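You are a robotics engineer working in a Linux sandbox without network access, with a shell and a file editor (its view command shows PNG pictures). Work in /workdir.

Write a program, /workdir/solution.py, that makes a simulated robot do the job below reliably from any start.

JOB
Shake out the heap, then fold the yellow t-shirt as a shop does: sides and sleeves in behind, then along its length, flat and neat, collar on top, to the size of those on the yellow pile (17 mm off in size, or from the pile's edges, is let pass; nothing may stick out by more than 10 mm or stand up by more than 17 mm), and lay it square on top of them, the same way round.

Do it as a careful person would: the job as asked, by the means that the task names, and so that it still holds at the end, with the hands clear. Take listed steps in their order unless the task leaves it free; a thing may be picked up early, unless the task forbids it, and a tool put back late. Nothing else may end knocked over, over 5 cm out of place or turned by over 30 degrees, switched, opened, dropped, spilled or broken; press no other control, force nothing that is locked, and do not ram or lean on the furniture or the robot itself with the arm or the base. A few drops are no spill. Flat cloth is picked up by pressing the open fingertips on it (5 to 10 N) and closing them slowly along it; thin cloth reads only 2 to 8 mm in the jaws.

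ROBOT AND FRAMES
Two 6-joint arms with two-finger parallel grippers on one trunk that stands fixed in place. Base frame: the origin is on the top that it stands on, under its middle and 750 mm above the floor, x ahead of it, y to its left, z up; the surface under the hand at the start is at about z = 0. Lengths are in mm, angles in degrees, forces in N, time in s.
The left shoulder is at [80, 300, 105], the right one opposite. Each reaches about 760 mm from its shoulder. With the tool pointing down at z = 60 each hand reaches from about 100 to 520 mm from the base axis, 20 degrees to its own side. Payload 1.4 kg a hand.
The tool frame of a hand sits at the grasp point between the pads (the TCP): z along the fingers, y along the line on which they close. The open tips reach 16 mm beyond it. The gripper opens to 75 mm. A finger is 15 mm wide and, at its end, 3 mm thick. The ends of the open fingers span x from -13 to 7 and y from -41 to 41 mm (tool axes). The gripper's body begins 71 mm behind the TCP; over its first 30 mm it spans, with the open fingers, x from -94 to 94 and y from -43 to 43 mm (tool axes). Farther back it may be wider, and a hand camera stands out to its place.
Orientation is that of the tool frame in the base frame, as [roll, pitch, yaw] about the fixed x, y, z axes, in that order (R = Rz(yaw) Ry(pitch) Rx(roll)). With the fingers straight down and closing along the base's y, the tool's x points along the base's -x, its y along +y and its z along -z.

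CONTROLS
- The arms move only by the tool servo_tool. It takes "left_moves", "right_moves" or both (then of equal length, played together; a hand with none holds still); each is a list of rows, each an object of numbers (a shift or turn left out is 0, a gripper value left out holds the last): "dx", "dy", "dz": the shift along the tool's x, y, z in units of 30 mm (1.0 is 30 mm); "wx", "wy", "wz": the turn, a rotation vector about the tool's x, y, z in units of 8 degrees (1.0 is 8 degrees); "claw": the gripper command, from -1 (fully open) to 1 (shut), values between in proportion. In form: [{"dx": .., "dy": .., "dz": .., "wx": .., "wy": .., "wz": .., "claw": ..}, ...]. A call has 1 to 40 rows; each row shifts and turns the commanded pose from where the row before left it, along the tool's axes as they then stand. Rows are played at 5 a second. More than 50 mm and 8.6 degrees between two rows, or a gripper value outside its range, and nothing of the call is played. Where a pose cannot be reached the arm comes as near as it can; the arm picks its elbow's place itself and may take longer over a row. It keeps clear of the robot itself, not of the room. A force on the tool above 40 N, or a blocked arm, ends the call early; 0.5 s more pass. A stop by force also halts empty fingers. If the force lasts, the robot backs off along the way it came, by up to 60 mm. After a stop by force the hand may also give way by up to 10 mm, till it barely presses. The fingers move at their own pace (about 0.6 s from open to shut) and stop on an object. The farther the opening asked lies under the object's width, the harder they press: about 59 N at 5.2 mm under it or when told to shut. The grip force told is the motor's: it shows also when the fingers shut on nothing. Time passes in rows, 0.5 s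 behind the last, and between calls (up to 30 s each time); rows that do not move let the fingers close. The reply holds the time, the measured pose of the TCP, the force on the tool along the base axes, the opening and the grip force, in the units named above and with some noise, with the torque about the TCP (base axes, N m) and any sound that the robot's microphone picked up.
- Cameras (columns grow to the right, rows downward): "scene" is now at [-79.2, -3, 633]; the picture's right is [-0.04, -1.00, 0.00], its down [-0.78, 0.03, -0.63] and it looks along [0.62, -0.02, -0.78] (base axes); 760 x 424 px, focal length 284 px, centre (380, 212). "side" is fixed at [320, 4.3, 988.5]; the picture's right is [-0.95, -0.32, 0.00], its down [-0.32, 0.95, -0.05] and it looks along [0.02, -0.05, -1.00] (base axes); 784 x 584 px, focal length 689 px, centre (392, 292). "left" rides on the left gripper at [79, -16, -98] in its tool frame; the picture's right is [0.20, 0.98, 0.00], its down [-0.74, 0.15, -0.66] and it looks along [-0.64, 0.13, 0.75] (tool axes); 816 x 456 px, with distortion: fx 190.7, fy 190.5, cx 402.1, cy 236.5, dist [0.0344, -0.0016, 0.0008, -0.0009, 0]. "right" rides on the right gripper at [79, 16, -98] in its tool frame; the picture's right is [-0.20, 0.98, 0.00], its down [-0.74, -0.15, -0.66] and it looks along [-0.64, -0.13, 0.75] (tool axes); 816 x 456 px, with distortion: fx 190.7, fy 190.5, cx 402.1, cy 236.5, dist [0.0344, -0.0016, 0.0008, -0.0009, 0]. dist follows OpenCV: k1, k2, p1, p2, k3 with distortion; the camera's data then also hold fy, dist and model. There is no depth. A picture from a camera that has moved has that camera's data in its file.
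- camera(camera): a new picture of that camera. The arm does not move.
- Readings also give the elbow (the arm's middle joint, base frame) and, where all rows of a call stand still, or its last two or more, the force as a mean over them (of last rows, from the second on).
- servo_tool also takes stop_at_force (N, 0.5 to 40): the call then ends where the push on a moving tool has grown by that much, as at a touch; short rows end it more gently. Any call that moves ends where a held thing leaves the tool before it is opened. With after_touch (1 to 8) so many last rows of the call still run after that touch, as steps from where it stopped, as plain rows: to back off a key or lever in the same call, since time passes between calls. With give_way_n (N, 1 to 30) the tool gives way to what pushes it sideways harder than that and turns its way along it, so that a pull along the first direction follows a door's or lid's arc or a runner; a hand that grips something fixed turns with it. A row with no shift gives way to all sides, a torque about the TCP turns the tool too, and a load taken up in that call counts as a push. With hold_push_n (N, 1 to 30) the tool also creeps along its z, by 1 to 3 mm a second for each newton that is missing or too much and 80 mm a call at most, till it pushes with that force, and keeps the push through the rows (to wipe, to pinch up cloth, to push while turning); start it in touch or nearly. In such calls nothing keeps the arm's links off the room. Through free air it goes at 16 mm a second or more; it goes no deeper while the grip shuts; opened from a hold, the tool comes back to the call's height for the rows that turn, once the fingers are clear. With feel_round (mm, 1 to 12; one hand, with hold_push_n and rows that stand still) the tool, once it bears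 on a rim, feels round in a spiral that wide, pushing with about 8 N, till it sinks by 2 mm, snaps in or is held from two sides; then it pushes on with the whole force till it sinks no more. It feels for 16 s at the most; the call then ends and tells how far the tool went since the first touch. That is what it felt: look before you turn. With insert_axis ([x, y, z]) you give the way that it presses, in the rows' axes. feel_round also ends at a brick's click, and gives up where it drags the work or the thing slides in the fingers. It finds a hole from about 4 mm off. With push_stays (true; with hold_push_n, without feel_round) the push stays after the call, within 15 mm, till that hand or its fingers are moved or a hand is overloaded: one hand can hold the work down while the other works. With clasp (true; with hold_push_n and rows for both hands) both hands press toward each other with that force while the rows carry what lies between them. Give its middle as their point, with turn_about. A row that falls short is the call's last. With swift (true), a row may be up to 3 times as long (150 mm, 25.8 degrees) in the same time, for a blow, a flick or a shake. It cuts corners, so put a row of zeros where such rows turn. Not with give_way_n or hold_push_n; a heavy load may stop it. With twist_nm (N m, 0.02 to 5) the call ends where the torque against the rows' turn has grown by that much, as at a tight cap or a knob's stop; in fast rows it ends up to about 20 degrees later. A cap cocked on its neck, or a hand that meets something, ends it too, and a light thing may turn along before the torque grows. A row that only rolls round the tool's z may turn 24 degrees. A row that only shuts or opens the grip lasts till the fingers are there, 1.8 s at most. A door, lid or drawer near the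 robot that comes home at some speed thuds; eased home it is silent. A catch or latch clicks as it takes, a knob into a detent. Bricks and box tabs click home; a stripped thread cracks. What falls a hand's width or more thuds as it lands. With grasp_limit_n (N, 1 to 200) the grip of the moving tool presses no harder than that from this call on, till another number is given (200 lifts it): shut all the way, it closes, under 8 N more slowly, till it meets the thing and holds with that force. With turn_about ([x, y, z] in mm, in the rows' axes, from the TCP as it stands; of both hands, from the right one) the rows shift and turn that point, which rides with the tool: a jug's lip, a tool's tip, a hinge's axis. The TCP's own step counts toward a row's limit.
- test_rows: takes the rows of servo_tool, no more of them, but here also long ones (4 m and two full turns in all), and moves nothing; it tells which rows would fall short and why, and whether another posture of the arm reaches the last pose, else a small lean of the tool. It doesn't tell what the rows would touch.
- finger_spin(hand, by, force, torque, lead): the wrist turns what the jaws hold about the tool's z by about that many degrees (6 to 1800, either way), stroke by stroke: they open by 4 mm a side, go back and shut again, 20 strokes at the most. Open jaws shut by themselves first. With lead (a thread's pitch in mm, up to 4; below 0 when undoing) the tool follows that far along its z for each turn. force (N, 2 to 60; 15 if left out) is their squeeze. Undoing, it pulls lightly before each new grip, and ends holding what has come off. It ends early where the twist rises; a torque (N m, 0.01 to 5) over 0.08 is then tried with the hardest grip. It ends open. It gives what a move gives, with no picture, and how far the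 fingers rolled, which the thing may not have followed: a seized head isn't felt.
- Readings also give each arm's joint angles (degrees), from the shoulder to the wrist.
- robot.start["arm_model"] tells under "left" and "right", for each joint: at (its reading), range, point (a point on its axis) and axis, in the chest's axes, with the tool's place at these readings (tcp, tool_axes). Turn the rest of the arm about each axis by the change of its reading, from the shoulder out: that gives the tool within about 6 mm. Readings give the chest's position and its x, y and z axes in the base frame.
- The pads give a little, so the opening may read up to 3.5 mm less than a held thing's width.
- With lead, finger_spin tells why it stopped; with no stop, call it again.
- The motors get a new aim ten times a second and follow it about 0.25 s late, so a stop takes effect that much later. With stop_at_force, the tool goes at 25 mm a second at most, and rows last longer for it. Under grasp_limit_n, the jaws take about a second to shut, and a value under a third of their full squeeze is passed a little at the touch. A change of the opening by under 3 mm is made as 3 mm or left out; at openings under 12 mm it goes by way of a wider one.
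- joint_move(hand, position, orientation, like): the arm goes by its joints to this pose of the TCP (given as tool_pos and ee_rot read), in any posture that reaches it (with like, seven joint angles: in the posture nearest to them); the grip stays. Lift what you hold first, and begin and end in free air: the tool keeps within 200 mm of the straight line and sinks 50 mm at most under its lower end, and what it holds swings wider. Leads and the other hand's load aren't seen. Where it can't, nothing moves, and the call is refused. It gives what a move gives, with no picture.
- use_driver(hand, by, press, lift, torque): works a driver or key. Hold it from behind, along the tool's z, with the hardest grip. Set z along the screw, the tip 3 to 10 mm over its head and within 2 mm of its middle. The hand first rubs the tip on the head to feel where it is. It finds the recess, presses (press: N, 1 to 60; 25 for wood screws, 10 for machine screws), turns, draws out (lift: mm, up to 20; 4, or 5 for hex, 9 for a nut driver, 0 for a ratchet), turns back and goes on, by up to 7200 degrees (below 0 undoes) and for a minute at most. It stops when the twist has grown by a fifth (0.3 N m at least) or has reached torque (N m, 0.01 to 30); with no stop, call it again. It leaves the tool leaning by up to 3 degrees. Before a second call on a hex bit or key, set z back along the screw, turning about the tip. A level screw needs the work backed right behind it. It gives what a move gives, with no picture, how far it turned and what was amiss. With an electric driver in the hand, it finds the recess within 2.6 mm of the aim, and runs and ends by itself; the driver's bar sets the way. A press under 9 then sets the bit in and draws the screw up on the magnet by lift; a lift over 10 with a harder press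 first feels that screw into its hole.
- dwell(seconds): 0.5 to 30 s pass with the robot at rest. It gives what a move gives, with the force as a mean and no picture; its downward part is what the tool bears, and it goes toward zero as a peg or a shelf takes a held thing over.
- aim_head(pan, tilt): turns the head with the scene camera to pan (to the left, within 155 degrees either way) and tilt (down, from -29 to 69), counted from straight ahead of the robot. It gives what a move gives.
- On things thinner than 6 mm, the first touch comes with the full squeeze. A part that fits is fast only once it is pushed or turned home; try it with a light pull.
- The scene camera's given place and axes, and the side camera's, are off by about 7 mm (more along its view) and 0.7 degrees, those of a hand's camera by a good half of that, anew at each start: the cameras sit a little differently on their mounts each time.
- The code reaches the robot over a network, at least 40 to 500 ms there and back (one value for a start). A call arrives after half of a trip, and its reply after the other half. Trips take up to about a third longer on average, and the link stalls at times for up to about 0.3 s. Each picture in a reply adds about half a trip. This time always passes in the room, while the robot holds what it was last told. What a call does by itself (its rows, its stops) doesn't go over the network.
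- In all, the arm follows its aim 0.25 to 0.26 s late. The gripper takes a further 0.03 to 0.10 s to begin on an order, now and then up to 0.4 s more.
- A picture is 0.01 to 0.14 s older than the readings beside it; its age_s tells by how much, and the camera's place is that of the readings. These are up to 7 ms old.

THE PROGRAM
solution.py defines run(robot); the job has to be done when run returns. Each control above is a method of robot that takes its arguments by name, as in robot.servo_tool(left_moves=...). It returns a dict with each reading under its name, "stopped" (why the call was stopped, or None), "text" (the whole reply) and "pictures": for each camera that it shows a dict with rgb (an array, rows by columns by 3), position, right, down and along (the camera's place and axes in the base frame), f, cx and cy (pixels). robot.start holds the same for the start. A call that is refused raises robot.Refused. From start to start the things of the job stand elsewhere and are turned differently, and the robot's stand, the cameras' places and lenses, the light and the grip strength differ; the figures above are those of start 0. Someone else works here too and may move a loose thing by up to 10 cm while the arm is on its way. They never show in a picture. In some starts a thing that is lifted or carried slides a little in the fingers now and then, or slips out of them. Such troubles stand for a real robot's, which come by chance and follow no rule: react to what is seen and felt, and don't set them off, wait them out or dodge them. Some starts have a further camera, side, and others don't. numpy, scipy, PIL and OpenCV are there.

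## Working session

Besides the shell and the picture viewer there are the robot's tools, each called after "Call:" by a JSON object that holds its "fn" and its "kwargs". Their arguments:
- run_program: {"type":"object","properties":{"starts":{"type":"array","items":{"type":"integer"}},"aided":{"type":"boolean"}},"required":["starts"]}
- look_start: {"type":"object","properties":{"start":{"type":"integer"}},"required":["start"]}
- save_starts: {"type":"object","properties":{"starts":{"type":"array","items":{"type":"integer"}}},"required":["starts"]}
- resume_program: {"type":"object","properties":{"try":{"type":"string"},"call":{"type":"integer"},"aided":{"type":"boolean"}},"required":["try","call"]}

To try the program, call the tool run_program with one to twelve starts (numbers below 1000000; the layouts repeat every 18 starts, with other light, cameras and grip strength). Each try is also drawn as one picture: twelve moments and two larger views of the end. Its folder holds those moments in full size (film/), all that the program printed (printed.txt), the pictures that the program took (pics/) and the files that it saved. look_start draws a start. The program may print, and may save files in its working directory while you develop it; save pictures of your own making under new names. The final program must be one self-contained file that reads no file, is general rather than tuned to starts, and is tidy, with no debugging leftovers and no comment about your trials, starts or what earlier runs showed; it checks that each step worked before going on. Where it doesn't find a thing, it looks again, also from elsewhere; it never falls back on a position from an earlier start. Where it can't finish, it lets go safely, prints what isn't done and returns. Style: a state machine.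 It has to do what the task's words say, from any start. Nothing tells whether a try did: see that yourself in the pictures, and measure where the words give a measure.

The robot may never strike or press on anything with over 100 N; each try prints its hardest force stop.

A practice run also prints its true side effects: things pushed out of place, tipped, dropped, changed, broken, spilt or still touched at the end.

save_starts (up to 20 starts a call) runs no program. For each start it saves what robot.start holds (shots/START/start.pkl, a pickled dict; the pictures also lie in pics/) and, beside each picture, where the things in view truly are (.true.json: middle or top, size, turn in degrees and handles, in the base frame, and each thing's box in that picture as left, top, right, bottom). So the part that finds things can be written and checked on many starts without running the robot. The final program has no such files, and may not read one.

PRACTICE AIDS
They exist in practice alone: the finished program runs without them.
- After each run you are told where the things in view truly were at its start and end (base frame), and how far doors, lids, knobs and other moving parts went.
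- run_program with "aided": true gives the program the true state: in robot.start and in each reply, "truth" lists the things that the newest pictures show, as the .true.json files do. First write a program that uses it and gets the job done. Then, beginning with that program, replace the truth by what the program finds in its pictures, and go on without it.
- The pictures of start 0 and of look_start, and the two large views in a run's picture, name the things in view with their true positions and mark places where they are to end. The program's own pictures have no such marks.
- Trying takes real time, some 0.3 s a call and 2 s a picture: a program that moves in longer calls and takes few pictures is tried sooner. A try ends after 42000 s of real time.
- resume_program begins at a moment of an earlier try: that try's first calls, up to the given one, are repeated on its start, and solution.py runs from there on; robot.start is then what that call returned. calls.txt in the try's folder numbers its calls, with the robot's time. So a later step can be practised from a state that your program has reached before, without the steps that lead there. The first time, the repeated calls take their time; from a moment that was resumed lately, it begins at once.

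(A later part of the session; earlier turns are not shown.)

```bash
cd /workdir && tail -32 runs/064_start189/log.txt | cut -c1-330; echo; sed -n '/^= fold_side t=341/,/^= grab_heap/p' runs/064_start184/log.txt | cut -c1-330; echo;  sed -n '/^= fold_side t=165/,$p' runs/064_start194/log.txt | cut -c1-330
```

```text
    match right [334, -134] offset [0, -30] level 0 moved 12
 #112 [2541s t=203.7]    | l5 [353,149,15] e[2,0,10] a[0,0,-93] F[1,-2,6] g34.1/0 | r5 [335,-163,15] e[1,1,10] a[0,0,87] F[2,2,7] g33.7/0
    match left [345, 141] offset [6, 8] level -3 moved 2
    match right [334, -134] offset [2, -30] level -3 moved 2
 #113 [2555s t=205.4]    | l3 [357,149,15] e[9,-2,13] a[0,0,-93] F[0,0,7] g1.8/60 | r3 [334,-163,15] e[2,3,12] a[0,0,87] F[-2,1,7] g0.0/47
=   retry the fingers hold too little
 #114 [2568s t=209.5]    | l16 [331,320,228] e[1,0,-2] a[26,2,4] F[-2,-2,-4] g29.7/0 | r16 [332,-320,229] e[2,0,-1] a[26,-2,-4] F[0,0,0] g29.9/0
 #115 [2569s t=] camera scene  [[325,-134,5],[346,153,2],[433,204,6],[460,-216,12]] n[463,7,6] open 0.42 top 52.0
 #116 [2571s t=213.4]    | l14 [342,144,48] e[1,0,3] a[0,0,-94] F[2,-2,1] g32.8/0 | r14 [323,-135,46] e[2,-1,1] a[0,0,86] F[0,1,2] g33.0/0
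 #117 [2572s t=] camera left 
 #118 [2573s t=] camera right 
    match left [340, 144] offset [4, 8] level -3 moved 9
    match right [321, -134] offset [2, -28] level -3 moved 29
 #119 [2582s t=215.8]    | l6 [346,150,15] e[1,-2,13] a[0,0,-94] F[0,-3,9] g32.8/0 | r6 [324,-162,16] e[2,0,12] a[0,0,86] F[1,1,9] g33.0/1
    match left [340, 144] offset [6, 9] level -3 moved 2
    match right [321, -134] offset [2, -30] level -2 moved 2
 #120 [2601s t=217.7]    | l3 [352,149,15] e[8,-4,13] a[0,0,-94] F[0,-2,8] g1.8/60 | r3 [321,-162,15] e[1,0,11] a[0,0,86] F[-2,0,10] g0.7/60
=   hem half 139
 #121 [2634s t=221.3]    | l14 [419,138,488] e[-1,-5,-2] a[82,0,-90] F[1,-2,4] g1.8/60 | r14 [423,-139,487] e[3,4,-3] a[82,0,90] F[2,3,4] g0.2/59
 #122 [2646s t=222.8]    | l4 [425,137,489] e[5,-6,-1] a[82,0,-90] F[-1,1,-2] g1.8/60 | r4 [426,-139,489] e[6,4,-1] a[82,0,90] F[0,-1,-2] g0.2/59
= TROUBLE Trouble the fingers hold too little | line ['shake', 'check_grip']
= hang t=222.8 #122
 #123 [2689s t=228.5]    | l25 [335,-11,476] e[5,-31,-74] a[65,-67,-46] F[4,-8,-1] g1.8/60 | r25 [341,-294,243] e[11,26,13] a[26,-2,-4] F[-1,5,4] g0.4/58
= TROUBLE Trouble a move ended short of its goal | line ['move', 'play']
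= hang t=228.5 #123
 #124 [2726s t=233.1]    | l20 [326,-6,487] e[-4,-26,-63] a[65,-67,-46] F[0,-9,-17] g1.8/60 | r20 [339,-304,245] e[9,16,15] a[26,-2,-4] F[-1,10,8] g0.4/59
= TROUBLE Trouble a move ended short of its goal | line ['move', 'play']
= hang t=233.1 #124
 #125 [2763s t=237.8]    | l20 [325,3,501] e[-5,-17,-49] a[65,-67,-46] F[-1,-11,-28] g1.8/60 | r20 [339,-307,242] e[9,13,12] a[26,-2,-4] F[-1,14,14] g0.4/60
= TROUBLE Trouble a move ended short of its goal | line ['move', 'play']
= STOP
= END t=237.8 real 2763

= fold_side t=341.9 #183
 #184 [3566s t=] camera scene  [[139,-161,7],[135,15,6],[453,-31,28],[477,-125,15]] n[545,3,2] open 0.7 top 28.0
 #185 [3569s t=345.7]    | l14 [135,-150,48] e[2,-1,2] a[-9,-4,21] F[1,-2,1] g30.7/0 | r14 [435,-164,57] e[1,-1,0] a[20,0,1] F[-5,-2,-1] g30.7/0
 #186 [3569s t=] camera right 
 #187 [3570s t=] camera left 
    match right [440, -174] offset [-4, 14] level 7 moved 2
    match left [151, -152] offset [0, 3] level -3 moved 18
 #188 [3585s t=347.9]    | l7 [149,-152,24] e[-2,-3,27] a[-9,-4,21] F[3,1,10] g31.0/1 | r7 [441,-160,22] e[6,1,12] a[20,0,1] F[1,0,8] g30.4/0
    match right [440, -174] offset [-4, 14] level 3 moved 0
    match left [151, -152] offset [-2, 2] level 5 moved 2
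 #189 [3670s t=355.2]    | l4 [149,-149,24] e[-5,-4,19] a[-9,-4,21] F[1,1,7] g0.0/38 | r4 [442,-156,22] e[12,6,16] a[20,0,1] F[0,0,6] g3.1/50
=   retry the fingers hold too little
 #190 [3687s t=356.8]    | l15 [152,-158,25] e[-178,-478,-205] a[26,2,4] F[1,1,6] g30.1/0 | r15 [442,-156,24] e[112,164,-206] a[26,-2,-4] F[0,-1,0] g30.1/0
   >> right hand out of reach,approached as far as the arm can: row 1 (row 1: the arm can't take that pose from this posture; short by 0.0 mm and 3.0 degrees)
= TROUBLE Trouble a move ended short of its goal | line ['take', 'move', 'play']
 #191 [3698s t=358.0]    | l3 [150,-149,69] e[-2,9,-21] a[-10,-8,20] F[0,0,-1] g30.1/0 | r3 [434,-162,72] e[-8,-6,-17] a[33,6,1] F[2,2,-1] g30.1/0
 #192 [3700s t=361.0]    | l12 [326,317,247] e[-4,-3,17] a[26,2,4] F[-2,0,-2] g30.1/0
 #193 [3701s t=363.0]    | r6 [321,-325,212] e[-9,-5,-18] a[26,-2,-4] F[1,-1,1] g30.1/0
= park_tray t=363.0 #193
 #194 [3702s t=364.6]    | l5 [266,303,415] e[-4,-17,15] a[62,6,5] F[0,3,-3] g30.1/0 | r5 [262,-325,381] e[-8,-5,-19] a[62,-6,-5] F[0,2,-4] g30.1/0
 #195 [3703s t=366.2] aim_head  
 #196 [3703s t=] camera scene  [[143,-170,5],[135,12,7],[452,-34,28],[477,-123,15]] n[546,2,2] open 0.7 top 28.0
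= grab_heap t=366.2 #196

= fold_side t=165.3 #82
 #83 [1873s t=] camera scene  [[187,-243,6],[135,-68,20],[378,-1,14],[525,-233,2]] n[552,22,2] open 0.75 top 36.0
 #84 [1877s t=170.7]    | l17 [212,-227,41] e[7,9,-5] a[-7,-11,36] F[3,-3,-2] g30.9/0 | r17 [526,-225,54] e[1,0,2] a[42,27,36] F[-3,0,0] g30.7/0
   >> the right upper arm leant on something,up to 8 N
 #85 [1878s t=] camera right 
 #86 [1879s t=] camera left 
    match right [526, -228] offset [-4, -4] level 4 moved 8
    match left [206, -228] offset [2, 20] level -2 moved 27
 #87 [1905s t=174.8]    | l8 [204,-214,18] e[-3,-5,24] a[-8,-6,36] F[4,-6,6] g28.1/0 | r8 [531,-228,21] e[10,4,18] a[32,25,36] F[-1,0,5] g30.7/0
    match right [526, -228] offset [-3, -4] level 2 moved 2
    match left [206, -228] offset [2, 20] level -1 moved 0
 #88 [1926s t=177.0]    | l4 [207,-212,16] e[-3,-8,21] a[-8,-6,36] F[0,-1,4] g1.8/60 | r4 [528,-228,21] e[17,8,20] a[32,25,36] F[-1,1,3] g1.8/60
 #89 [1967s t=180.7]    | l14 [179,-93,26] e[1,2,-2] a[-3,-23,36] F[0,0,2] g1.8/60 | r14 [468,19,31] e[2,0,3] a[37,6,36] F[1,-1,1] g1.6/60
 #90 [1971s t=] camera scene  [[164,-128,21],[141,-89,20],[378,-9,12],[470,9,12]] n[552,17,2] open 0.51 top 43.0
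= TROUBLE Trouble an edge is not where it was expected | line ['edge', 'border']
 #91 [1994s t=183.2]    | l6 [179,-94,88] e[1,2,-5] a[-3,-23,36] F[0,0,-2] g29.6/0 | r6 [468,20,90] e[2,2,-3] a[37,6,-12] F[-1,-1,-2] g29.6/0
 #92 [1996s t=186.3]    | l11 [326,320,226] e[-4,0,-4] a[26,2,4] F[-3,-2,-4] g29.6/0
 #93 [1997s t=188.9]    | r9 [333,-319,229] e[3,1,-1] a[26,-2,-4] F[-2,2,-4] g29.6/0
= park_tray t=188.9 #93
 #94 [1999s t=190.9]    | l5 [270,322,397] e[0,2,-3] a[62,6,5] F[0,-1,-1] g29.6/0 | r5 [269,-319,400] e[-1,1,0] a[62,-6,-5] F[0,3,0] g29.6/0
 #95 [2000s t=192.6] aim_head  
 #96 [2001s t=] camera scene  [[163,-125,22],[141,-89,20],[377,-8,12],[473,2,28]] n[552,17,2] open 0.51 top 40.0
= grab_heap t=192.6 #96
 #97 [2001s t=194.1]    | l1 [270,322,397] e[0,2,-3] a[62,6,5] F[0,0,0] g29.6/0 | r1 [270,-319,400] e[0,1,0] a[62,-6,-5] F[0,1,0] g29.6/0
 #98 [2002s t=196.1] aim_head  
 #99 [2003s t=] camera scene  [[163,-125,22],[141,-89,20],[377,-8,12],[473,2,28]] n[552,17,2] open 0.51 top 40.0
 #100 [2005s t=199.8]    | l10 [317,-32,229] e[0,3,-1] a[19,-25,-53] F[-1,1,-1] g74.6/0
 #101 [2006s t=] camera left 
 #102 [2009s t=204.5]    | l11 [395,11,76] e[0,1,0] a[8,-7,-41] F[0,1,0] g0.0/46
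 #103 [2032s t=208.7]    | l9 [397,11,38] e[2,1,-2] a[8,-7,-41] F[0,0,0] g0.0/46
 #104 [2172s t=217.9]    | l9 [403,11,19] e[8,2,15] a[8,-7,-41] F[0,0,5] g6.5/16
= hang t=217.9 #104
 #105 [2234s t=221.9]    | l16 [332,22,540] e[2,2,-10] a[65,-67,-46] F[0,-1,1] g6.5/16 | r16 [329,-321,230] e[-1,-1,0] a[26,-2,-4] F[-1,0,1] g29.6/0
 #106 [2259s t=223.7]    | l4 [333,19,542] e[3,-1,-8] a[65,-67,-46] F[0,2,-4] g6.5/15
 #107 [2280s t=225.3] aim_head  
 #108 [2284s t=] camera scene  [[271,4,189],[295,5,309],[312,20,542],[350,-26,214]] n[412,-25,393] open 0.1 top 600.0
=   hang area 31k print 0 at None depths [0, 294, 324, 444, 0, 0] half 148 tilt/dep/w/over/mid [40, 345, 78, 66, -242]
 #109 [2376s t=232.2]    | l27 [331,322,227] e[1,2,-3] a[26,2,4] F[-1,-1,-3] g45.2/0
 #110 [2377s t=233.7] aim_head  
 #111 [2377s t=] camera scene  [[570,149,-748],[466,161,-727],[590,262,-749],[336,68,-743]] n[416,91,-747] open 0.3 top -692.0
= TROUBLE Trouble no cloth is seen on the table | line ['take_lowest', 'take', '<lambda>', 'lying']
 #112 [2379s t=235.8]    | l3 [329,321,294] e[-1,1,0] a[34,2,4] F[-3,1,-5] g30.2/0 | r3 [332,-318,294] e[2,2,0] a[34,-2,-4] F[-1,0,-1] g29.6/0
 #113 [2380s t=237.1]    | l2 [330,321,230] e[0,1,0] a[26,2,4] F[2,0,3] g30.2/0
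 #114 [2380s t=238.2]    | r2 [332,-318,232] e[2,2,2] a[26,-2,-4] F[2,0,3] g29.6/0
= park_tray t=238.2 #114
 #115 [2381s t=240.1]    | l5 [270,322,398] e[0,2,-2] a[62,6,5] F[0,-3,2] g30.2/0 | r5 [270,-318,398] e[0,2,-2] a[62,-6,-5] F[0,0,-5] g29.6/0
 #116 [2382s t=241.8] aim_head  
 #117 [2383s t=] camera scene  [[570,149,-748],[466,161,-727],[590,262,-749],[336,68,-743]] n[416,91,-747] open 0.3 top -692.0
= grab_heap t=241.8 #117
 #118 [2384s t=243.3]    | l1 [270,322,399] e[0,2,-1] a[62,6,5] F[0,0,0] g30.2/0 | r1 [269,-319,400] e[-1,1,0] a[62,-6,-5] F[-1,1,-1] g29.6/0
 #119 [2385s t=245.3] aim_head  
 #120 [2385s t=] camera scene  [[570,149,-748],[466,161,-727],[590,262,-749],[336,68,-743]] n[416,91,-747] open 0.3 top -692.0
 #121 [2386s t=247.5] aim_head  
 #122 [2387s t=] camera scene  [[570,149,-748],[466,161,-727],[590,262,-749],[336,68,-743]] n[416,91,-747] open 0.3 top -692.0
 #123 [2388s t=250.2] aim_head  
 #124 [2389s t=] camera scene  [[570,149,-748],[466,161,-727],[590,262,-749],[336,68,-743]] n[416,91,-747] open 0.3 top -692.0
= TROUBLE Trouble the heap is not seen | line ['find_heap']
 #125 [2390s t=252.4]    | l3 [269,320,464] e[-1,0,-1] a[69,7,5] F[-1,3,2] g30.2/0 | r3 [270,-319,465] e[0,1,0] a[69,-7,-5] F[1,-1,-2] g29.6/0
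 #126 [2391s t=254.4]    | l6 [328,322,231] e[-2,2,1] a[26,2,4] F[1,0,3] g30.2/0
 #127 [2392s t=256.5]    | r6 [331,-319,231] e[1,1,1] a[26,-2,-4] F[-4,0,-4] g29.6/0
= grab_heap t=256.5 #127
 #128 [2394s t=258.4]    | l5 [270,323,398] e[0,3,-2] a[62,6,5] F[0,-3,4] g30.2/0 | r5 [270,-318,399] e[0,2,-1] a[62,-6,-5] F[0,-2,-4] g29.6/0
 #129 [2394s t=260.2] aim_head  
 #130 [2395s t=] camera scene  [[570,149,-748],[466,161,-727],[590,262,-749],[336,68,-743]] n[416,91,-747] open 0.3 top -692.0
 #131 [2396s t=262.4] aim_head  
 #132 [2397s t=] camera scene  [[570,149,-748],[466,161,-727],[590,262,-749],[336,68,-743]] n[416,91,-747] open 0.3 top -692.0
 #133 [2398s t=265.1] aim_head  
 #134 [2398s t=] camera scene  [[570,149,-748],[466,161,-727],[590,262,-749],[336,68,-743]] n[416,91,-747] open 0.3 top -692.0
= TROUBLE Trouble the heap is not seen | line ['find_heap']
= STOP
= END t=265.1 real 2398
```

View /workdir/runs/064_start181/film.png

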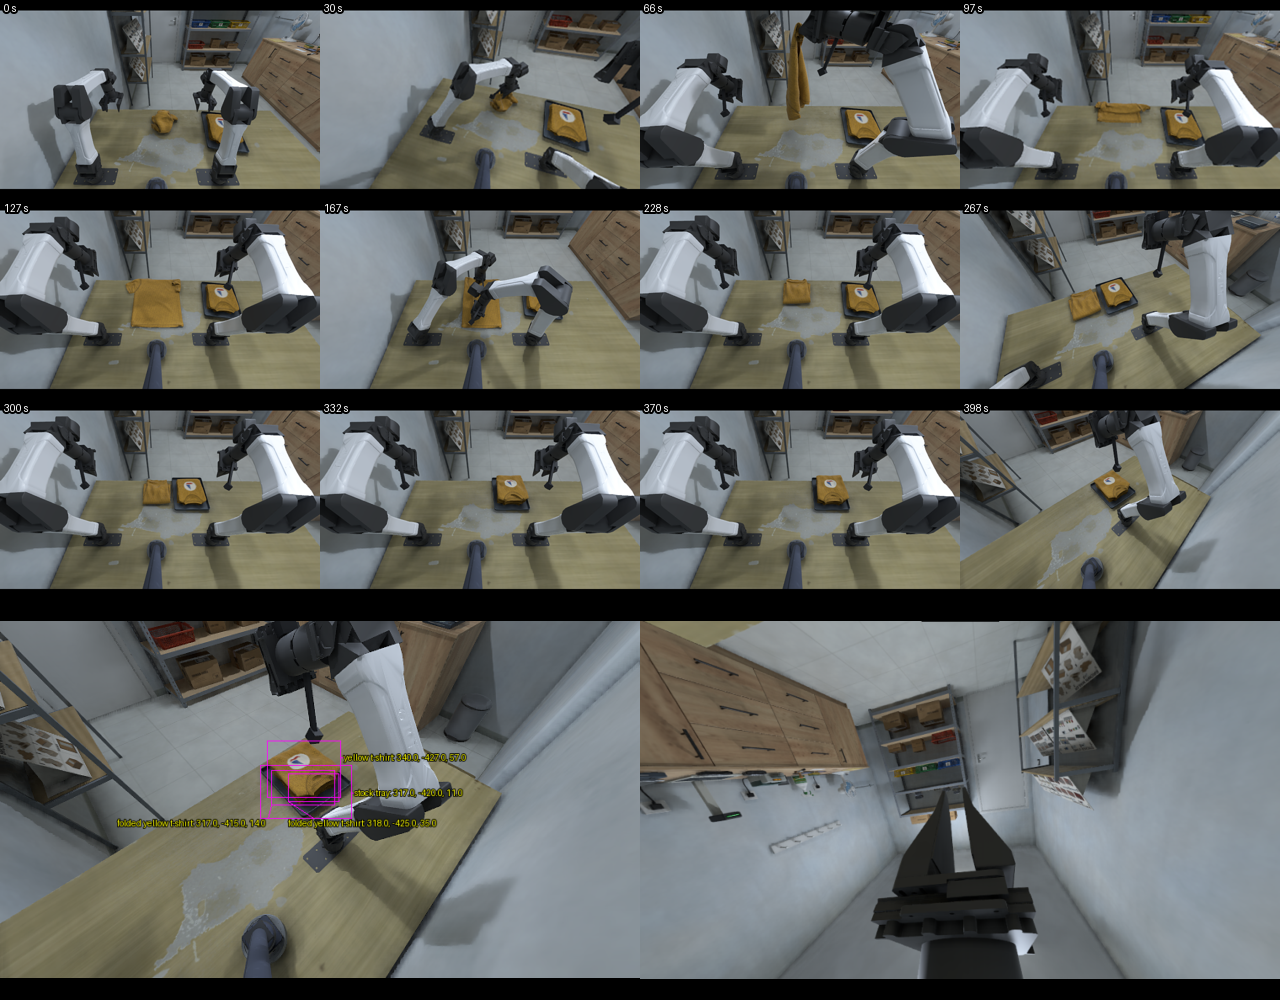

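```bash
cd /workdir && sed -n '/^= fold_side t=126/,/^= fold_length/p' runs/064_start181/log.txt | cut -c1-260; echo; sed -n '/^= fold_side t=300/,/^= fold_side t=341/p' runs/064_start184/log.txt | cut -c1-260; grep -h ">>" runs/064_start*/log.txt | cut -c1-150 | sort | uniq -c | sort -rn | head -20
```

```text
= fold_side t=126.5 #63
 #64 [1709s t=] camera scene  [[131,-155,2],[127,148,6],[457,231,8],[465,-123,18]] n[526,6,-36] open 0.92 top 26.0
 #65 [1711s t=131.4]    | l14 [441,228,50] e[2,0,2] a[10,0,3] F[-4,2,0] g29.5/0 | r14 [153,152,50] e[0,-1,2] a[-10,2,-10] F[0,-2,-1] g30.2/0
 #66 [1712s t=] camera left 
 #67 [1713s t=] camera right 
    match left [430, 244] offset [3, -10] level -1 moved 8
    match right [150, 168] offset [6, -18] level -1 moved 4
 #68 [1727s t=134.0]    | l6 [435,232,17] e[2,-1,14] a[10,0,3] F[2,0,9] g29.4/0 | r6 [153,151,21] e[-3,1,23] a[-10,2,-10] F[3,2,8] g30.2/1
    match left [430, 244] offset [3, -10] level -2 moved 0
    match right [150, 168] offset [6, -18] level 2 moved 0
 #69 [1839s t=145.0]    | l3 [437,230,17] e[6,-4,15] a[10,0,3] F[-2,-1,6] g2.5/21 | r3 [154,149,21] e[-5,0,20] a[-10,2,-10] F[-1,-2,5] g0.0/41
=   retry the fingers hold too little
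 #70 [1863s t=149.4]    | l15 [332,319,230] e[2,-1,0] a[26,2,4] F[-1,0,-3] g30.6/0 | r15 [331,-321,231] e[1,-1,1] a[26,-2,-4] F[-2,1,-4] g30.0/0
 #71 [1864s t=] camera scene  [[128,-148,2],[127,152,3],[459,236,8],[462,-122,18]] n[526,6,-36] open 0.92 top 26.0
 #72 [1866s t=153.7]    | l14 [431,245,50] e[1,1,3] a[10,0,1] F[0,0,1] g30.6/0 | r14 [152,173,52] e[2,0,1] a[-10,3,-17] F[-2,-7,-2] g30.0/0
 #73 [1867s t=] camera left 
 #74 [1868s t=] camera right 
    match left [430, 244] offset [3, -10] level -2 moved 11
    match right [150, 173] offset [6, -18] level 2 moved 19
 #75 [1880s t=156.5]    | l7 [434,233,17] e[1,0,15] a[10,0,1] F[2,0,9] g30.4/0 | r7 [154,156,21] e[-2,1,20] a[-10,3,-17] F[4,4,9] g30.2/0
    match left [430, 244] offset [3, -10] level -2 moved 0
    match right [150, 173] offset [6, -18] level 2 moved 0
 #76 [1949s t=163.1]    | l3 [436,229,17] e[4,-4,15] a[10,0,1] F[0,-1,6] g2.2/53 | r3 [155,156,21] e[-2,2,20] a[-10,3,-17] F[-2,-6,4] g2.0/53
 #77 [1989s t=166.6]    | l14 [448,-3,28] e[0,-1,0] a[20,10,1] F[-4,4,1] g2.2/53 | r14 [160,26,30] e[0,0,2] a[-10,21,-17] F[0,0,1] g1.8/53
 #78 [1992s t=] camera scene  [[125,-143,3],[137,46,21],[467,5,27],[460,-120,18]] n[525,9,-34] open 0.7 top 30.0
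=   side left excess -3 [88, 91, 94, 93]
 #79 [2010s t=171.0]    | l16 [330,320,230] e[0,0,0] a[26,2,4] F[2,0,2] g22.2/0 | r16 [330,-322,228] e[0,-2,-2] a[26,-2,-4] F[-2,1,-3] g21.6/0
= fold_side t=171.0 #79
 #80 [2011s t=] camera scene  [[125,-143,3],[132,21,15],[464,-11,28],[460,-120,18]] n[525,9,-34] open 0.7 top 30.0
 #81 [2014s t=175.2]    | l14 [152,-131,50] e[0,1,2] a[-9,-3,18] F[0,1,1] g31.2/0 | r14 [428,-158,53] e[0,0,2] a[10,0,1] F[-1,-1,0] g30.6/0
 #82 [2014s t=] camera right 
 #83 [2015s t=] camera left 
    match right [422, -140] offset [8, -21] level 2 moved 3
    match left [150, -121] offset [2, -10] level -2 moved 2
 #84 [2027s t=177.8]    | l6 [150,-132,23] e[-1,-1,23] a[-9,-3,18] F[4,-1,12] g28.3/1 | r6 [432,-160,19] e[2,1,14] a[10,0,1] F[1,0,8] g30.6/0
    match right [422, -140] offset [12, -22] level -0 moved 5
    match left [150, -121] offset [2, -12] level 4 moved 2
 #85 [2039s t=179.3]    | l1 [152,-128,33] e[0,4,-2] a[-9,-3,18] F[1,1,0] g31.1/0 | r1 [428,-161,27] e[-2,0,-4] a[10,0,1] F[0,0,0] g30.6/0
 #86 [2055s t=181.2]    | l6 [150,-134,24] e[-1,0,18] a[-9,-3,18] F[4,-3,8] g31.2/0 | r6 [435,-161,18] e[0,2,16] a[10,0,1] F[2,0,8] g30.6/0
 #87 [2186s t=192.2]    | l3 [149,-132,24] e[-3,1,18] a[-9,-3,18] F[0,2,5] g2.7/53 | r3 [437,-158,18] e[3,7,16] a[10,0,1] F[-1,1,6] g4.0/10
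 #88 [2219s t=194.7]    | l9 [153,-30,30] e[1,-1,2] a[-9,-21,18] F[1,-1,2] g2.7/53 | r9 [436,-43,32] e[-3,0,4] a[14,-15,1] F[-7,-6,0] g3.8/9
 #89 [2222s t=] camera scene  [[132,-52,20],[132,9,15],[456,-17,25],[454,-25,23]] n[527,-2,-29] open 0.5 top 38.0
=   side right excess 10 [73, 76, 94, 110]
 #90 [2257s t=199.2]    | l17 [328,319,230] e[-2,-1,0] a[26,2,4] F[-1,-2,-2] g21.6/0 | r17 [332,-317,228] e[2,3,-2] a[26,-2,-4] F[0,0,-2] g21.8/0
= fold_length t=199.2 #90

= fold_side t=300.4 #167
 #168 [3297s t=] camera scene  [[147,-172,6],[130,132,22],[458,233,10],[484,-131,15]] n[549,-2,2] open 0.94 top 22.0
 #169 [3300s t=304.4]    | l14 [440,228,53] e[1,0,2] a[15,0,1] F[1,0,1] g29.8/0 | r14 [140,159,50] e[1,0,0] a[-10,1,-8] F[1,1,0] g30.1/0
 #170 [3301s t=] camera left 
 #171 [3302s t=] camera right 
    match left [441, 222] offset [-21, 3] level 1 moved 20
    match right [150, 144] offset [-4, 12] level 1 moved 7
 #172 [3316s t=306.6]    | l7 [424,224,16] e[4,-1,11] a[15,0,1] F[0,0,7] g29.8/0 | r7 [144,157,26] e[-2,2,24] a[-10,1,-8] F[4,5,10] g30.4/0
    match left [441, 222] offset [-18, 4] level -3 moved 3
    match right [150, 144] offset [-6, 12] level 7 moved 2
 #173 [3425s t=317.7]    | l3 [427,219,16] e[11,-6,15] a[15,0,1] F[-2,0,7] g2.8/7 | r3 [143,152,26] e[-4,-2,19] a[-10,1,-8] F[0,-2,6] g0.0/38
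=   retry the fingers hold too little
 #174 [3439s t=321.7]    | l15 [332,319,228] e[2,-1,-2] a[26,2,4] F[2,-1,4] g29.8/0 | r15 [330,-320,229] e[0,0,-1] a[26,-2,-4] F[-1,0,-2] g30.1/0
 #175 [3440s t=] camera scene  [[142,-167,6],[130,134,10],[455,239,10],[481,-130,15]] n[549,-2,2] open 0.96 top 21.0
 #176 [3442s t=325.5]    | l14 [442,232,48] e[1,2,2] a[10,0,1] F[-5,-1,0] g29.8/0 | r14 [150,146,58] e[0,-3,3] a[-10,1,-8] F[-4,-9,-1] g30.1/0
 #177 [3443s t=] camera left 
 #178 [3443s t=] camera right 
    match left [441, 230] offset [-16, 3] level -3 moved 17
    match right [150, 149] offset [-6, 12] level 7 moved 13
 #179 [3452s t=327.8]    | l7 [427,233,16] e[3,1,16] a[10,0,1] F[2,1,10] g29.8/0 | r7 [146,162,26] e[2,1,19] a[-10,1,-8] F[5,6,7] g30.1/0
    match left [441, 230] offset [-18, 3] level -3 moved 2
    match right [150, 149] offset [-6, 12] level 7 moved 0
 #180 [3510s t=334.1]    | l3 [430,228,16] e[8,-4,16] a[10,0,1] F[-2,0,6] g1.9/50 | r3 [143,159,27] e[1,0,20] a[-10,1,-8] F[3,3,7] g1.9/50
 #181 [3547s t=337.8]    | l14 [440,-28,30] e[1,0,2] a[21,8,1] F[-8,9,-2] g1.9/50 | r14 [149,26,30] e[1,1,2] a[-7,29,-8] F[1,3,1] g1.9/50
 #182 [3549s t=] camera scene  [[139,-161,7],[134,20,10],[458,-19,30],[477,-125,15]] n[545,3,2] open 0.7 top 30.0
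=   side left excess -4 [91, 91, 94, 95]
 #183 [3566s t=341.9]    | l16 [332,322,228] e[2,2,-2] a[26,2,4] F[-2,0,-3] g21.7/0 | r16 [331,-321,229] e[1,-1,-1] a[26,-2,-4] F[-3,1,-3] g21.7/0
= fold_side t=341.9 #183
      1    >> the right upper arm leant on something,up to 8 N
      1    >> right hand out of reach,approached as far as the arm can: row 1 (row 1: the arm can't take that pose from this posture; short by 0.0 mm and 3.0 
```

```bash
cd /workdir && for n in 170 174 178; do sed -n '/^= fold_side/,/^= fold_length/p' runs/062_start$n/log.txt | grep -v camera | cut -c1-200; echo; done; sed -n 64,70p runs/064_start181/calls.txt
```

```text
= fold_side t=182.2 #81
 #83 [2576s t=187.7]    | l14 [462,178,51] e[1,1,3] a[24,-7,-16] F[0,1,2] g30.3/0 | r14 [159,151,51] e[0,0,3] a[-9,3,-20] F[-3,-6,-1] g30.0/0
    match left [473, 183] offset [-4, -9] level -2 moved 8
    match right [165, 150] offset [0, 2] level -1 moved 6
 #86 [2596s t=191.5]    | l6 [478,171,22] e[9,-2,21] a[24,-7,-16] F[0,0,8] g30.3/0 | r6 [162,153,26] e[-3,2,26] a[-9,3,-20] F[4,1,13] g30.3/0
    match left [473, 183] offset [-3, -8] level 2 moved 2
    match right [165, 150] offset [-2, 3] level 7 moved 2
 #87 [2767s t=203.3]    | l4 [475,171,22] e[15,-5,18] a[24,-7,-16] F[0,0,5] g3.0/56 | r4 [163,152,26] e[-5,3,20] a[-9,3,-20] F[0,-1,7] g3.0/6
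 #88 [2822s t=206.4]    | l11 [477,23,31] e[-1,-1,3] a[24,11,-16] F[-3,3,0] g2.7/56 | r11 [167,36,30] e[1,1,2] a[-9,21,-20] F[1,0,2] g1.8/56
 #89 [2858s t=210.4]    | l15 [331,320,229] e[1,0,-1] a[26,2,4] F[0,-1,0] g22.5/0 | r15 [329,-320,230] e[-1,0,0] a[26,-2,-4] F[-3,2,-4] g21.6/0
= fold_side t=210.4 #89
 #91 [2861s t=214.9]    | l13 [163,-154,53] e[1,1,2] a[-9,-3,20] F[-3,6,-2] g28.5/0 | r13 [468,-178,59] e[0,1,4] a[29,9,18] F[1,0,3] g30.6/0
    match right [469, -181] offset [-4, 4] level 7 moved 3
    match left [165, -147] offset [-6, -8] level 2 moved 3
 #94 [2887s t=218.7]    | l6 [160,-154,26] e[1,1,24] a[-9,-3,20] F[3,-3,10] g28.5/1 | r6 [471,-176,20] e[7,1,11] a[29,9,18] F[4,1,2] g30.6/0
    match right [469, -181] offset [-3, 6] level 0 moved 2
    match left [165, -147] offset [-6, -9] level 7 moved 2
 #95 [3009s t=226.2]    | l4 [158,-154,26] e[0,2,19] a[-9,-3,20] F[0,3,5] g1.8/56 | r4 [470,-172,18] e[12,7,16] a[29,9,18] F[-2,0,4] g5.4/10
 #96 [3057s t=229.3]    | l11 [162,-49,33] e[1,-4,5] a[-9,-21,20] F[1,0,2] g1.8/56 | r11 [473,-28,32] e[-1,0,4] a[29,-9,18] F[-3,-2,1] g5.4/8
 #97 [3092s t=233.5]    | l15 [329,320,228] e[-1,0,-2] a[26,2,4] F[-3,-2,-2] g22.2/0 | r15 [331,-319,230] e[1,1,0] a[26,-2,-4] F[-1,3,-5] g22.2/0
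= fold_length t=233.5 #97

= fold_side t=223.1 #107
 #109 [2846s t=227.8]    | l13 [435,170,50] e[-1,2,1] a[28,-10,-19] F[-1,1,1] g30.4/0 | r13 [157,151,51] e[-2,1,2] a[-10,3,-15] F[-3,-7,-2] g30.0/0
    match left [435, 177] offset [2, -10] level -1 moved 2
    match right [150, 155] offset [8, -8] level -0 moved 3
 #112 [2866s t=230.8]    | l6 [446,164,22] e[9,-3,20] a[28,-10,-19] F[-3,1,8] g30.4/0 | r6 [156,148,22] e[-1,1,23] a[-10,3,-15] F[3,3,11] g30.4/1
    match left [435, 177] offset [4, -8] level 3 moved 4
    match right [150, 155] offset [6, -8] level 3 moved 2
 #113 [2974s t=238.0]    | l4 [442,162,22] e[15,-7,16] a[28,-10,-19] F[0,-1,5] g3.1/50 | r4 [157,150,22] e[-2,3,19] a[-10,3,-15] F[0,-2,6] g2.0/50
 #114 [3017s t=240.6]    | l9 [445,42,31] e[-2,-1,3] a[28,8,-19] F[1,-1,2] g3.1/50 | r9 [161,30,28] e[1,1,0] a[-10,21,-15] F[-1,-2,2] g2.0/50
 #115 [3050s t=244.4]    | l15 [331,318,227] e[1,-2,-3] a[26,2,4] F[-2,-2,-3] g21.8/0 | r15 [330,-321,232] e[0,-1,2] a[26,-2,-4] F[0,1,0] g21.8/0
= fold_side t=244.4 #115
 #117 [3053s t=248.8]    | l14 [154,-151,55] e[-1,-4,3] a[-9,-4,21] F[2,-5,1] g30.8/0 | r14 [439,-164,54] e[0,-1,1] a[24,7,16] F[-1,-1,0] g30.8/0
    match right [433, -155] offset [4, -3] level 3 moved 5
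    match left [150, -140] offset [4, -6] level 3 moved 2
 #120 [3074s t=251.8]    | l6 [154,-149,26] e[-1,-3,22] a[-9,-4,21] F[3,-4,10] g30.8/1 | r6 [443,-156,18] e[6,2,12] a[24,7,16] F[-2,-1,5] g30.8/0
    match right [433, -155] offset [4, -2] level -1 moved 2
    match left [150, -140] offset [4, -6] level 7 moved 0
 #121 [3105s t=253.7]    | l3 [152,-146,26] e[-3,-3,19] a[-9,-4,21] F[0,0,7] g2.3/47 | r3 [444,-153,18] e[12,7,15] a[24,7,16] F[0,0,5] g2.7/50
 #122 [3140s t=256.3]    | l9 [156,-42,32] e[1,-5,4] a[-9,-22,21] F[0,0,1] g2.3/47 | r9 [440,-42,30] e[-1,0,2] a[24,-11,16] F[0,-1,2] g2.7/50
 #123 [3179s t=260.1]    | l15 [330,319,232] e[0,-1,2] a[26,2,4] F[-1,0,-1] g22.2/0 | r15 [331,-320,225] e[1,0,-5] a[26,-2,-4] F[-1,1,-4] g22.2/0
= fold_length t=260.1 #123

= fold_side t=254.7 #124
 #126 [3608s t=259.3]    | l14 [434,263,52] e[2,0,2] a[15,1,4] F[0,1,0] g29.8/0 | r14 [138,160,46] e[1,-1,2] a[0,0,-7] F[-1,-8,-1] g29.8/0
    match left [438, 261] offset [-8, 2] level 0 moved 2
    match right [150, 156] offset [-8, 2] level -3 moved 7
 #129 [3626s t=262.1]    | l6 [432,262,18] e[2,0,14] a[15,1,4] F[1,0,9] g29.4/0 | r6 [141,158,25] e[-2,0,29] a[0,0,-7] F[1,4,12] g29.8/0
    match left [438, 261] offset [-6, 2] level -1 moved 2
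    match right [150, 156] offset [-12, 3] level 7 moved 5
 #130 [3638s t=263.0]    | l1 [427,262,27] e[-3,0,-3] a[15,1,4] F[3,0,0] g29.8/0 | r1 [142,159,44] e[-1,1,7] a[0,0,-7] F[-2,-7,-1] g29.8/0
 #131 [3656s t=264.9]    | l6 [433,262,18] e[1,-1,15] a[15,1,4] F[1,0,9] g29.4/0 | r6 [139,161,26] e[1,2,20] a[0,0,-7] F[2,5,10] g29.8/1
 #132 [3732s t=271.3]    | l3 [435,259,19] e[5,-4,16] a[15,1,4] F[0,0,6] g2.5/54 | r3 [138,158,26] e[0,0,19] a[0,0,-7] F[2,1,6] g2.2/48
 #133 [3789s t=274.9]    | l14 [466,16,33] e[2,-1,5] a[22,13,4] F[6,-4,1] g2.5/54 | r14 [149,48,31] e[0,3,3] a[1,28,-7] F[1,2,3] g1.9/47
 #134 [3811s t=278.7]    | l15 [330,320,229] e[0,0,-1] a[26,2,4] F[-2,-2,-3] g21.7/0 | r15 [329,-320,230] e[-1,0,0] a[26,-2,-4] F[-2,2,-4] g22.3/0
= fold_side t=278.7 #134
 #136 [3814s t=282.6]    | l13 [164,-134,51] e[1,-1,3] a[-5,-2,20] F[0,-1,1] g30.7/0 | r13 [447,-166,59] e[0,0,2] a[15,1,4] F[0,0,0] g28.5/0
    match right [459, -169] offset [-4, 9] level 8 moved 10
    match left [169, -134] offset [-8, -8] level -1 moved 9
 #139 [3828s t=285.4]    | l6 [162,-142,22] e[1,0,23] a[-5,-2,20] F[3,-2,10] g30.7/0 | r6 [457,-158,20] e[3,2,10] a[15,1,4] F[0,-1,4] g28.2/0
    match right [459, -169] offset [0, 9] level 1 moved 4
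    match left [169, -134] offset [-8, -9] level 3 moved 2
 #140 [3851s t=287.3]    | l3 [161,-142,22] e[0,-1,19] a[-5,-2,20] F[1,0,6] g2.2/53 | r3 [458,-156,19] e[7,5,16] a[15,1,4] F[-1,1,5] g3.1/54
 #141 [3894s t=290.5]    | l12 [156,-43,31] e[1,0,3] a[-3,-20,20] F[0,-2,2] g2.2/54 | r12 [453,25,32] e[-1,-1,4] a[34,-2,4] F[0,0,2] g3.1/54
 #142 [3930s t=294.6]    | l16 [331,318,233] e[1,-2,3] a[26,2,4] F[3,-1,4] g21.7/0 | r16 [331,-317,228] e[1,3,-2] a[26,-2,-4] F[1,0,-1] g21.4/0
= fold_length t=294.6 #142

64 127.3 s camera
65 131.4 s servo_tool
66 131.6 s camera
67 131.9 s camera
68 134.0 s servo_tool
69 145.0 s servo_tool
70 149.4 s servo_tool
```

```bash
cd /workdir && for n in 181 182 183; do sed -n '/^= sight_pile/,/^= flatten_stack/p' runs/064_start$n/log.txt | grep -vE "camera (left|right)|aim_head" | cut -c1-200; echo; done
```

```text
= sight_pile t=265.2 #128
 #129 [2589s t=266.5]    | l1 [271,320,401] e[1,0,1] a[62,6,5] F[0,-1,-1] g22.1/0 | r1 [270,-319,401] e[0,1,1] a[62,-6,-5] F[0,0,-1] g16.4/0
 #130 [2589s t=] camera scene  [[495,-2,2],[501,17,2],[397,20,22],[399,15,22]] n[478,8,2] open 0.28 top 35.0
 #131 [2591s t=270.4]    | r14 [425,-265,285] e[1,0,2] a[30,14,-89] F[-2,0,-2] g19.4/0
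 #133 [2595s t=276.0]    | r22 [395,-262,138] e[1,0,-1] a[9,20,93] F[0,0,0] g0.0/40
 #134 [2597s t=277.9]    | r6 [397,-262,60] e[2,0,4] a[9,20,93] F[0,0,1] g0.0/41
 #135 [2598s t=278.8]    | r1 [397,-262,57] e[2,0,6] a[9,20,93] F[-1,1,4] g0.0/41
 #136 [2599s t=] camera scene  [[495,-2,2],[501,17,2],[397,20,22],[399,15,22]] n[478,8,2] open 0.28 top 35.0
 #137 [2600s t=280.3]    | r2 [395,-262,121] e[1,0,-1] a[9,20,93] F[-4,0,-3] g0.0/41
=   felt right [0, -23] -6 seen [16, -30]
 #138 [2601s t=281.2]    | r1 [395,-285,132] e[1,0,0] a[9,20,93] F[0,0,0] g0.0/41
 #139 [2603s t=283.2]    | r6 [397,-287,56] e[2,-2,7] a[9,20,93] F[-2,1,4] g0.0/41
 #140 [2604s t=] camera scene  [[495,-2,2],[501,17,2],[397,20,22],[399,15,22]] n[478,8,2] open 0.28 top 35.0
 #141 [2605s t=284.7]    | r2 [396,-285,119] e[2,0,0] a[9,20,93] F[0,-1,-2] g0.0/41
=   felt right [1, -24] -7 seen [14, -54]
 #142 [2608s t=287.9]    | r12 [330,-319,228] e[0,1,-2] a[26,-2,-4] F[2,-2,2] g0.0/41
 #143 [2610s t=291.8]    | l13 [391,-158,141] e[-1,0,3] a[9,-40,-92] F[0,0,0] g0.0/41
 #144 [2612s t=293.7]    | l6 [394,-160,60] e[1,-2,5] a[9,-40,-92] F[-2,2,1] g0.0/40
 #145 [2612s t=] camera scene  [[495,-2,2],[501,17,2],[397,20,22],[399,15,22]] n[478,8,2] open 0.28 top 35.0
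 #146 [2614s t=295.3]    | l2 [392,-159,127] e[0,-1,2] a[9,-40,-92] F[-6,7,-3] g0.0/40
=   felt left [1, -14] -3 seen [14, 57]
 #147 [2616s t=298.5]    | l12 [332,320,230] e[2,0,0] a[26,2,4] F[-3,-2,-4] g0.0/41
= stack t=298.5 #147
 #149 [2617s t=] camera scene  [[495,-2,2],[501,17,2],[397,20,22],[399,15,22]] n[478,8,2] open 0.28 top 35.0
=   fold end [-103, 70]
=   fold end [-99, -68]
 #150 [2620s t=303.9]    | l14 [299,81,66] e[0,0,3] a[27,-41,-101] F[1,0,2] g64.4/0 | r14 [297,-62,63] e[-2,-1,0] a[31,21,96] F[0,0,2] g64.1/0
    match left [288, 90] offset [12, -14] level 1 moved 5
    match right [294, -48] offset [6, -15] level -0 moved 2
 #153 [2624s t=306.2]    | l4 [301,76,31] e[1,-1,5] a[27,-41,-101] F[-2,3,5] g64.4/0 | r4 [300,-64,32] e[-1,0,7] a[31,21,96] F[-4,-1,8] g64.0/0
    match left [288, 90] offset [14, -16] level -2 moved 3
    match right [294, -48] offset [8, -15] level -2 moved 2
 #154 [2651s t=308.7]    | l6 [315,75,23] e[1,-2,4] a[27,-41,-101] F[-1,0,1] g6.8/53 | r6 [319,-58,26] e[3,4,6] a[31,21,96] F[0,0,1] g6.6/53
=   across [75, -67]
 #155 [2727s t=313.6]    | l21 [254,-155,269] e[-5,-2,-3] a[48,-44,-111] F[1,4,-4] g6.5/53 | r21 [261,-300,260] e[-1,4,-7] a[55,24,102] F[-1,0,-4] g6.5/53
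 #156 [2731s t=] camera side  [[302,-275,81],[298,-182,78],[291,-216,161],[296,-223,162]] n[280,-229,74] open 0.11 top 276.0
 #157 [2801s t=317.7]    | l15 [438,-154,87] e[0,-6,8] a[11,-39,-93] F[-2,1,0] g6.2/53 | r15 [444,-295,79] e[3,4,4] a[11,20,93] F[-2,0,0] g6.2/53
 #158 [2807s t=] camera side  [[302,-276,54],[303,-185,60],[377,-217,54],[384,-224,52]] n[286,-229,50] open 0.24 top 95.0
 #159 [2848s t=322.4]    | l18 [331,318,232] e[1,-2,2] a[26,2,4] F[0,-2,-2] g22.4/0 | r18 [331,-319,230] e[1,1,0] a[26,-2,-4] F[1,1,2] g22.2/0
= flatten_stack t=322.4 #159

= sight_pile t=459.8 #249
 #250 [4225s t=460.8]    | l1 [270,320,397] e[0,0,-3] a[62,6,5] F[0,1,0] g21.8/0 | r1 [270,-321,401] e[0,-1,1] a[62,-6,-5] F[0,0,-1] g16.2/0
 #251 [4226s t=] camera scene  [[486,-5,2],[491,21,2],[409,29,11],[419,-37,9]] n[462,23,2] open 0.27 top 36.0
 #252 [4228s t=464.4]    | r14 [427,-309,284] e[0,-2,1] a[30,14,-89] F[-1,1,-1] g19.0/0
 #254 [4231s t=469.7]    | r22 [398,-306,139] e[0,-1,0] a[9,20,93] F[4,0,3] g0.0/40
 #255 [4233s t=471.6]    | r6 [398,-305,61] e[0,0,6] a[9,20,93] F[1,0,2] g0.0/41
 #256 [4233s t=] camera scene  [[486,-5,2],[491,21,2],[409,29,11],[419,-37,9]] n[462,23,2] open 0.27 top 36.0
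 #257 [4235s t=472.7]    | r2 [398,-305,126] e[0,0,0] a[9,20,93] F[-1,0,-2] g0.0/41
=   felt right [13, -1] -2 seen [0, -52]
 #258 [4237s t=476.1]    | r12 [330,-320,231] e[0,0,1] a[26,-2,-4] F[-1,1,-1] g0.0/41
 #259 [4239s t=479.3]    | l13 [395,-199,136] e[0,2,-2] a[12,-44,-92] F[2,-2,1] g0.0/40
 #260 [4240s t=481.1]    | l6 [395,-203,59] e[0,-2,4] a[11,-42,-92] F[2,-2,1] g0.0/41
 #261 [4241s t=481.9]    | l1 [396,-204,58] e[1,-3,6] a[11,-42,-92] F[1,-1,1] g0.0/40
 #262 [4241s t=] camera scene  [[486,-5,2],[491,21,2],[409,29,11],[419,-37,9]] n[462,23,2] open 0.27 top 36.0
 #263 [4243s t=483.3]    | l2 [394,-201,117] e[-2,0,-4] a[12,-44,-92] F[-5,7,-3] g0.0/41
=   felt left [15, 9] -5 seen [-2, 34]
 #264 [4243s t=484.1]    | l1 [409,-192,136] e[-1,0,3] a[12,-44,-92] F[-5,5,-2] g0.0/41
 #265 [4245s t=486.0]    | l6 [412,-196,57] e[1,-5,8] a[11,-42,-92] F[0,1,1] g0.0/41
 #266 [4245s t=] camera scene  [[486,-5,2],[491,21,2],[409,29,11],[419,-37,9]] n[462,23,2] open 0.27 top 36.0
 #267 [4247s t=487.3]    | l2 [412,-194,111] e[1,-2,-8] a[12,-44,-92] F[-5,6,-3] g0.0/41
=   felt left [17, 8] -6 seen [13, 42]
 #268 [4248s t=490.3]    | l12 [332,320,227] e[2,0,-3] a[26,2,4] F[-2,0,-4] g0.0/41
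= stack t=490.3 #268
 #270 [4250s t=] camera scene  [[486,-5,2],[491,21,2],[409,29,11],[419,-37,9]] n[462,23,2] open 0.27 top 36.0
=   fold end [-106, 67]
=   fold end [-107, -69]
 #271 [4252s t=495.4]    | l14 [289,48,59] e[3,-1,1] a[31,-40,-95] F[1,0,2] g63.9/0 | r14 [292,-83,67] e[1,-3,2] a[27,27,104] F[1,1,1] g64.1/0
    match left [268, 49] offset [22, 6] level -4 moved 8
    match right [283, -87] offset [6, 9] level 2 moved 3
 #274 [4257s t=497.2]    | l4 [293,51,25] e[3,-3,5] a[31,-40,-95] F[-2,1,4] g63.9/0 | r4 [289,-78,31] e[-1,-1,4] a[27,27,104] F[1,-1,1] g64.1/0
 #275 [4259s t=498.0]    | l1 [293,50,25] e[3,-5,8] a[31,-40,-95] F[-3,4,8] g63.9/0 | r1 [289,-78,31] e[-1,-1,8] a[27,27,104] F[-3,-3,6] g63.9/0
    match left [268, 49] offset [22, 2] level -7 moved 4
    match right [283, -87] offset [8, 12] level -2 moved 3
 #276 [4284s t=500.4]    | l7 [307,54,21] e[5,-8,8] a[28,-37,-95] F[0,0,2] g6.1/53 | r7 [305,-75,26] e[0,0,6] a[27,27,104] F[-1,0,2] g6.1/53
=   across [72, -74]
 #277 [4358s t=505.2]    | l21 [274,-181,266] e[-3,-5,-4] a[47,-48,-113] F[1,1,0] g6.0/53 | r21 [276,-322,270] e[-1,8,-3] a[69,25,104] F[0,3,-2] g6.0/53
 #278 [4360s t=] camera side  [[321,-309,98],[308,-234,86],[296,-226,155],[314,-299,153]] n[295,-246,87] open 0.11 top 280.0
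 #279 [4426s t=509.1]    | l15 [457,-181,86] e[1,-9,10] a[11,-42,-93] F[-4,2,0] g6.0/53 | r15 [458,-320,86] e[3,5,6] a[11,22,94] F[-2,0,3] g5.8/53
 #280 [4429s t=] camera side  [[342,-298,51],[343,-235,60],[400,-219,57],[391,-290,59]] n[322,-239,47] open 0.21 top 103.0
 #281 [4467s t=513.7]    | l19 [332,318,228] e[2,-2,-2] a[26,2,4] F[0,0,2] g21.9/0 | r19 [332,-320,233] e[2,0,3] a[26,-2,-4] F[1,0,2] g21.9/0
= flatten_stack t=513.7 #281

= sight_pile t=441.4 #251
 #252 [4013s t=442.4]    | l1 [270,318,400] e[0,-2,0] a[62,6,5] F[1,0,2] g21.4/0 | r1 [270,-319,399] e[0,1,-1] a[62,-6,-5] F[1,0,0] g15.8/0
 #254 [4014s t=] camera scene  [[499,2,3],[513,34,2],[369,25,16],[438,-3,10]] n[494,15,2] open 0.27 top 33.0
 #255 [4016s t=447.0]    | r14 [429,-301,283] e[0,1,0] a[30,14,-89] F[-1,1,-1] g18.9/0
 #257 [4020s t=452.4]    | r22 [401,-299,138] e[1,1,0] a[9,20,93] F[-2,1,-1] g0.0/42
 #258 [4021s t=454.1]    | r6 [403,-299,62] e[4,1,6] a[9,20,93] F[-1,0,5] g0.0/41
 #259 [4022s t=] camera scene  [[499,2,3],[513,34,2],[369,25,16],[438,-3,10]] n[494,15,2] open 0.27 top 33.0
 #260 [4023s t=455.3]    | r2 [400,-298,122] e[1,2,-4] a[9,20,93] F[-4,0,-3] g0.0/42
=   felt right [12, 3] -2 seen [5, -54]
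 #261 [4026s t=458.3]    | r12 [330,-318,229] e[0,2,-1] a[26,-2,-4] F[-2,-1,-2] g0.0/42
 #262 [4028s t=461.6]    | l13 [396,-196,140] e[-1,0,1] a[12,-44,-92] F[-5,7,-3] g0.0/42
 #263 [4029s t=463.4]    | l6 [397,-198,61] e[0,-3,6] a[9,-40,-92] F[1,-3,2] g0.0/42
 #264 [4029s t=] camera scene  [[499,2,3],[513,34,2],[369,25,16],[438,-3,10]] n[494,15,2] open 0.27 top 33.0
 #265 [4031s t=464.7]    | l2 [397,-198,126] e[0,-2,1] a[11,-42,-92] F[6,-7,2] g0.0/42
=   felt left [4, 13] -2 seen [8, 31]
 #266 [4032s t=465.5]    | l1 [400,-185,133] e[-2,-2,-3] a[11,-42,-92] F[5,-6,2] g0.0/42
 #267 [4033s t=467.2]    | l6 [402,-186,61] e[1,-3,8] a[9,-40,-92] F[1,-3,3] g0.0/42
 #268 [4034s t=] camera scene  [[499,2,3],[513,34,2],[369,25,16],[438,-3,10]] n[494,15,2] open 0.27 top 33.0
 #269 [4035s t=468.4]    | l2 [401,-183,116] e[-1,0,-7] a[11,-42,-92] F[-1,1,-3] g0.0/42
=   felt left [5, 14] -2 seen [12, 42]
 #270 [4037s t=471.4]    | l12 [332,319,227] e[2,-1,-3] a[26,2,4] F[0,1,-1] g0.0/42
= stack t=471.4 #270
 #272 [4038s t=] camera scene  [[499,2,3],[513,34,2],[369,25,16],[438,-3,10]] n[494,15,2] open 0.27 top 33.0
=   fold end [-106, 69]
=   fold end [-106, -72]
 #273 [4040s t=476.4]    | l14 [307,69,63] e[-1,0,1] a[29,-38,-98] F[0,-1,2] g63.5/0 | r14 [306,-76,65] e[0,0,0] a[30,21,99] F[1,0,2] g64.3/0
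    match left [302, 55] offset [3, 16] level -1 moved 4
    match right [312, -85] offset [-6, 26] level 1 moved 16
 #276 [4043s t=478.2]    | l5 [306,68,29] e[1,-4,6] a[29,-38,-98] F[-2,3,6] g63.5/0 | r5 [308,-58,38] e[2,1,11] a[30,21,99] F[-2,-1,10] g64.3/0
    match left [302, 55] offset [3, 14] level -4 moved 3
    match right [312, -85] offset [-9, 24] level 5 moved 3
 #277 [4137s t=485.4]    | l7 [322,73,22] e[2,-3,4] a[29,-38,-98] F[-1,0,2] g7.4/16 | r7 [322,-56,29] e[3,3,3] a[30,21,99] F[0,0,1] g7.2/12
=   across [75, -71]
 #278 [4205s t=490.5]    | l21 [265,-166,270] e[-1,-5,-3] a[49,-44,-111] F[0,0,0] g7.4/15 | r21 [276,-314,268] e[0,5,-5] a[50,24,102] F[-1,-1,-1] g7.0/11
 #279 [4206s t=] camera side  [[303,-271,66],[298,-170,76],[299,-214,185],[294,-240,117]] n[271,-221,65] open 0.09 top 274.0
 #280 [4261s t=494.2]    | l15 [448,-163,87] e[1,-6,7] a[11,-38,-93] F[4,-5,2] g7.2/14 | r15 [456,-312,84] e[-1,3,3] a[11,19,93] F[0,0,3] g7.0/12
 #281 [4263s t=] camera side  [[311,-273,58],[310,-171,53],[407,-217,50],[354,-232,55]] n[284,-231,48] open 0.25 top 94.0
 #282 [4292s t=498.6]    | l18 [332,316,232] e[2,-4,2] a[26,2,4] F[2,-1,0] g22.2/0 | r18 [333,-318,231] e[3,2,1] a[26,-2,-4] F[3,0,2] g21.9/0
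= flatten_stack t=498.6 #282
```

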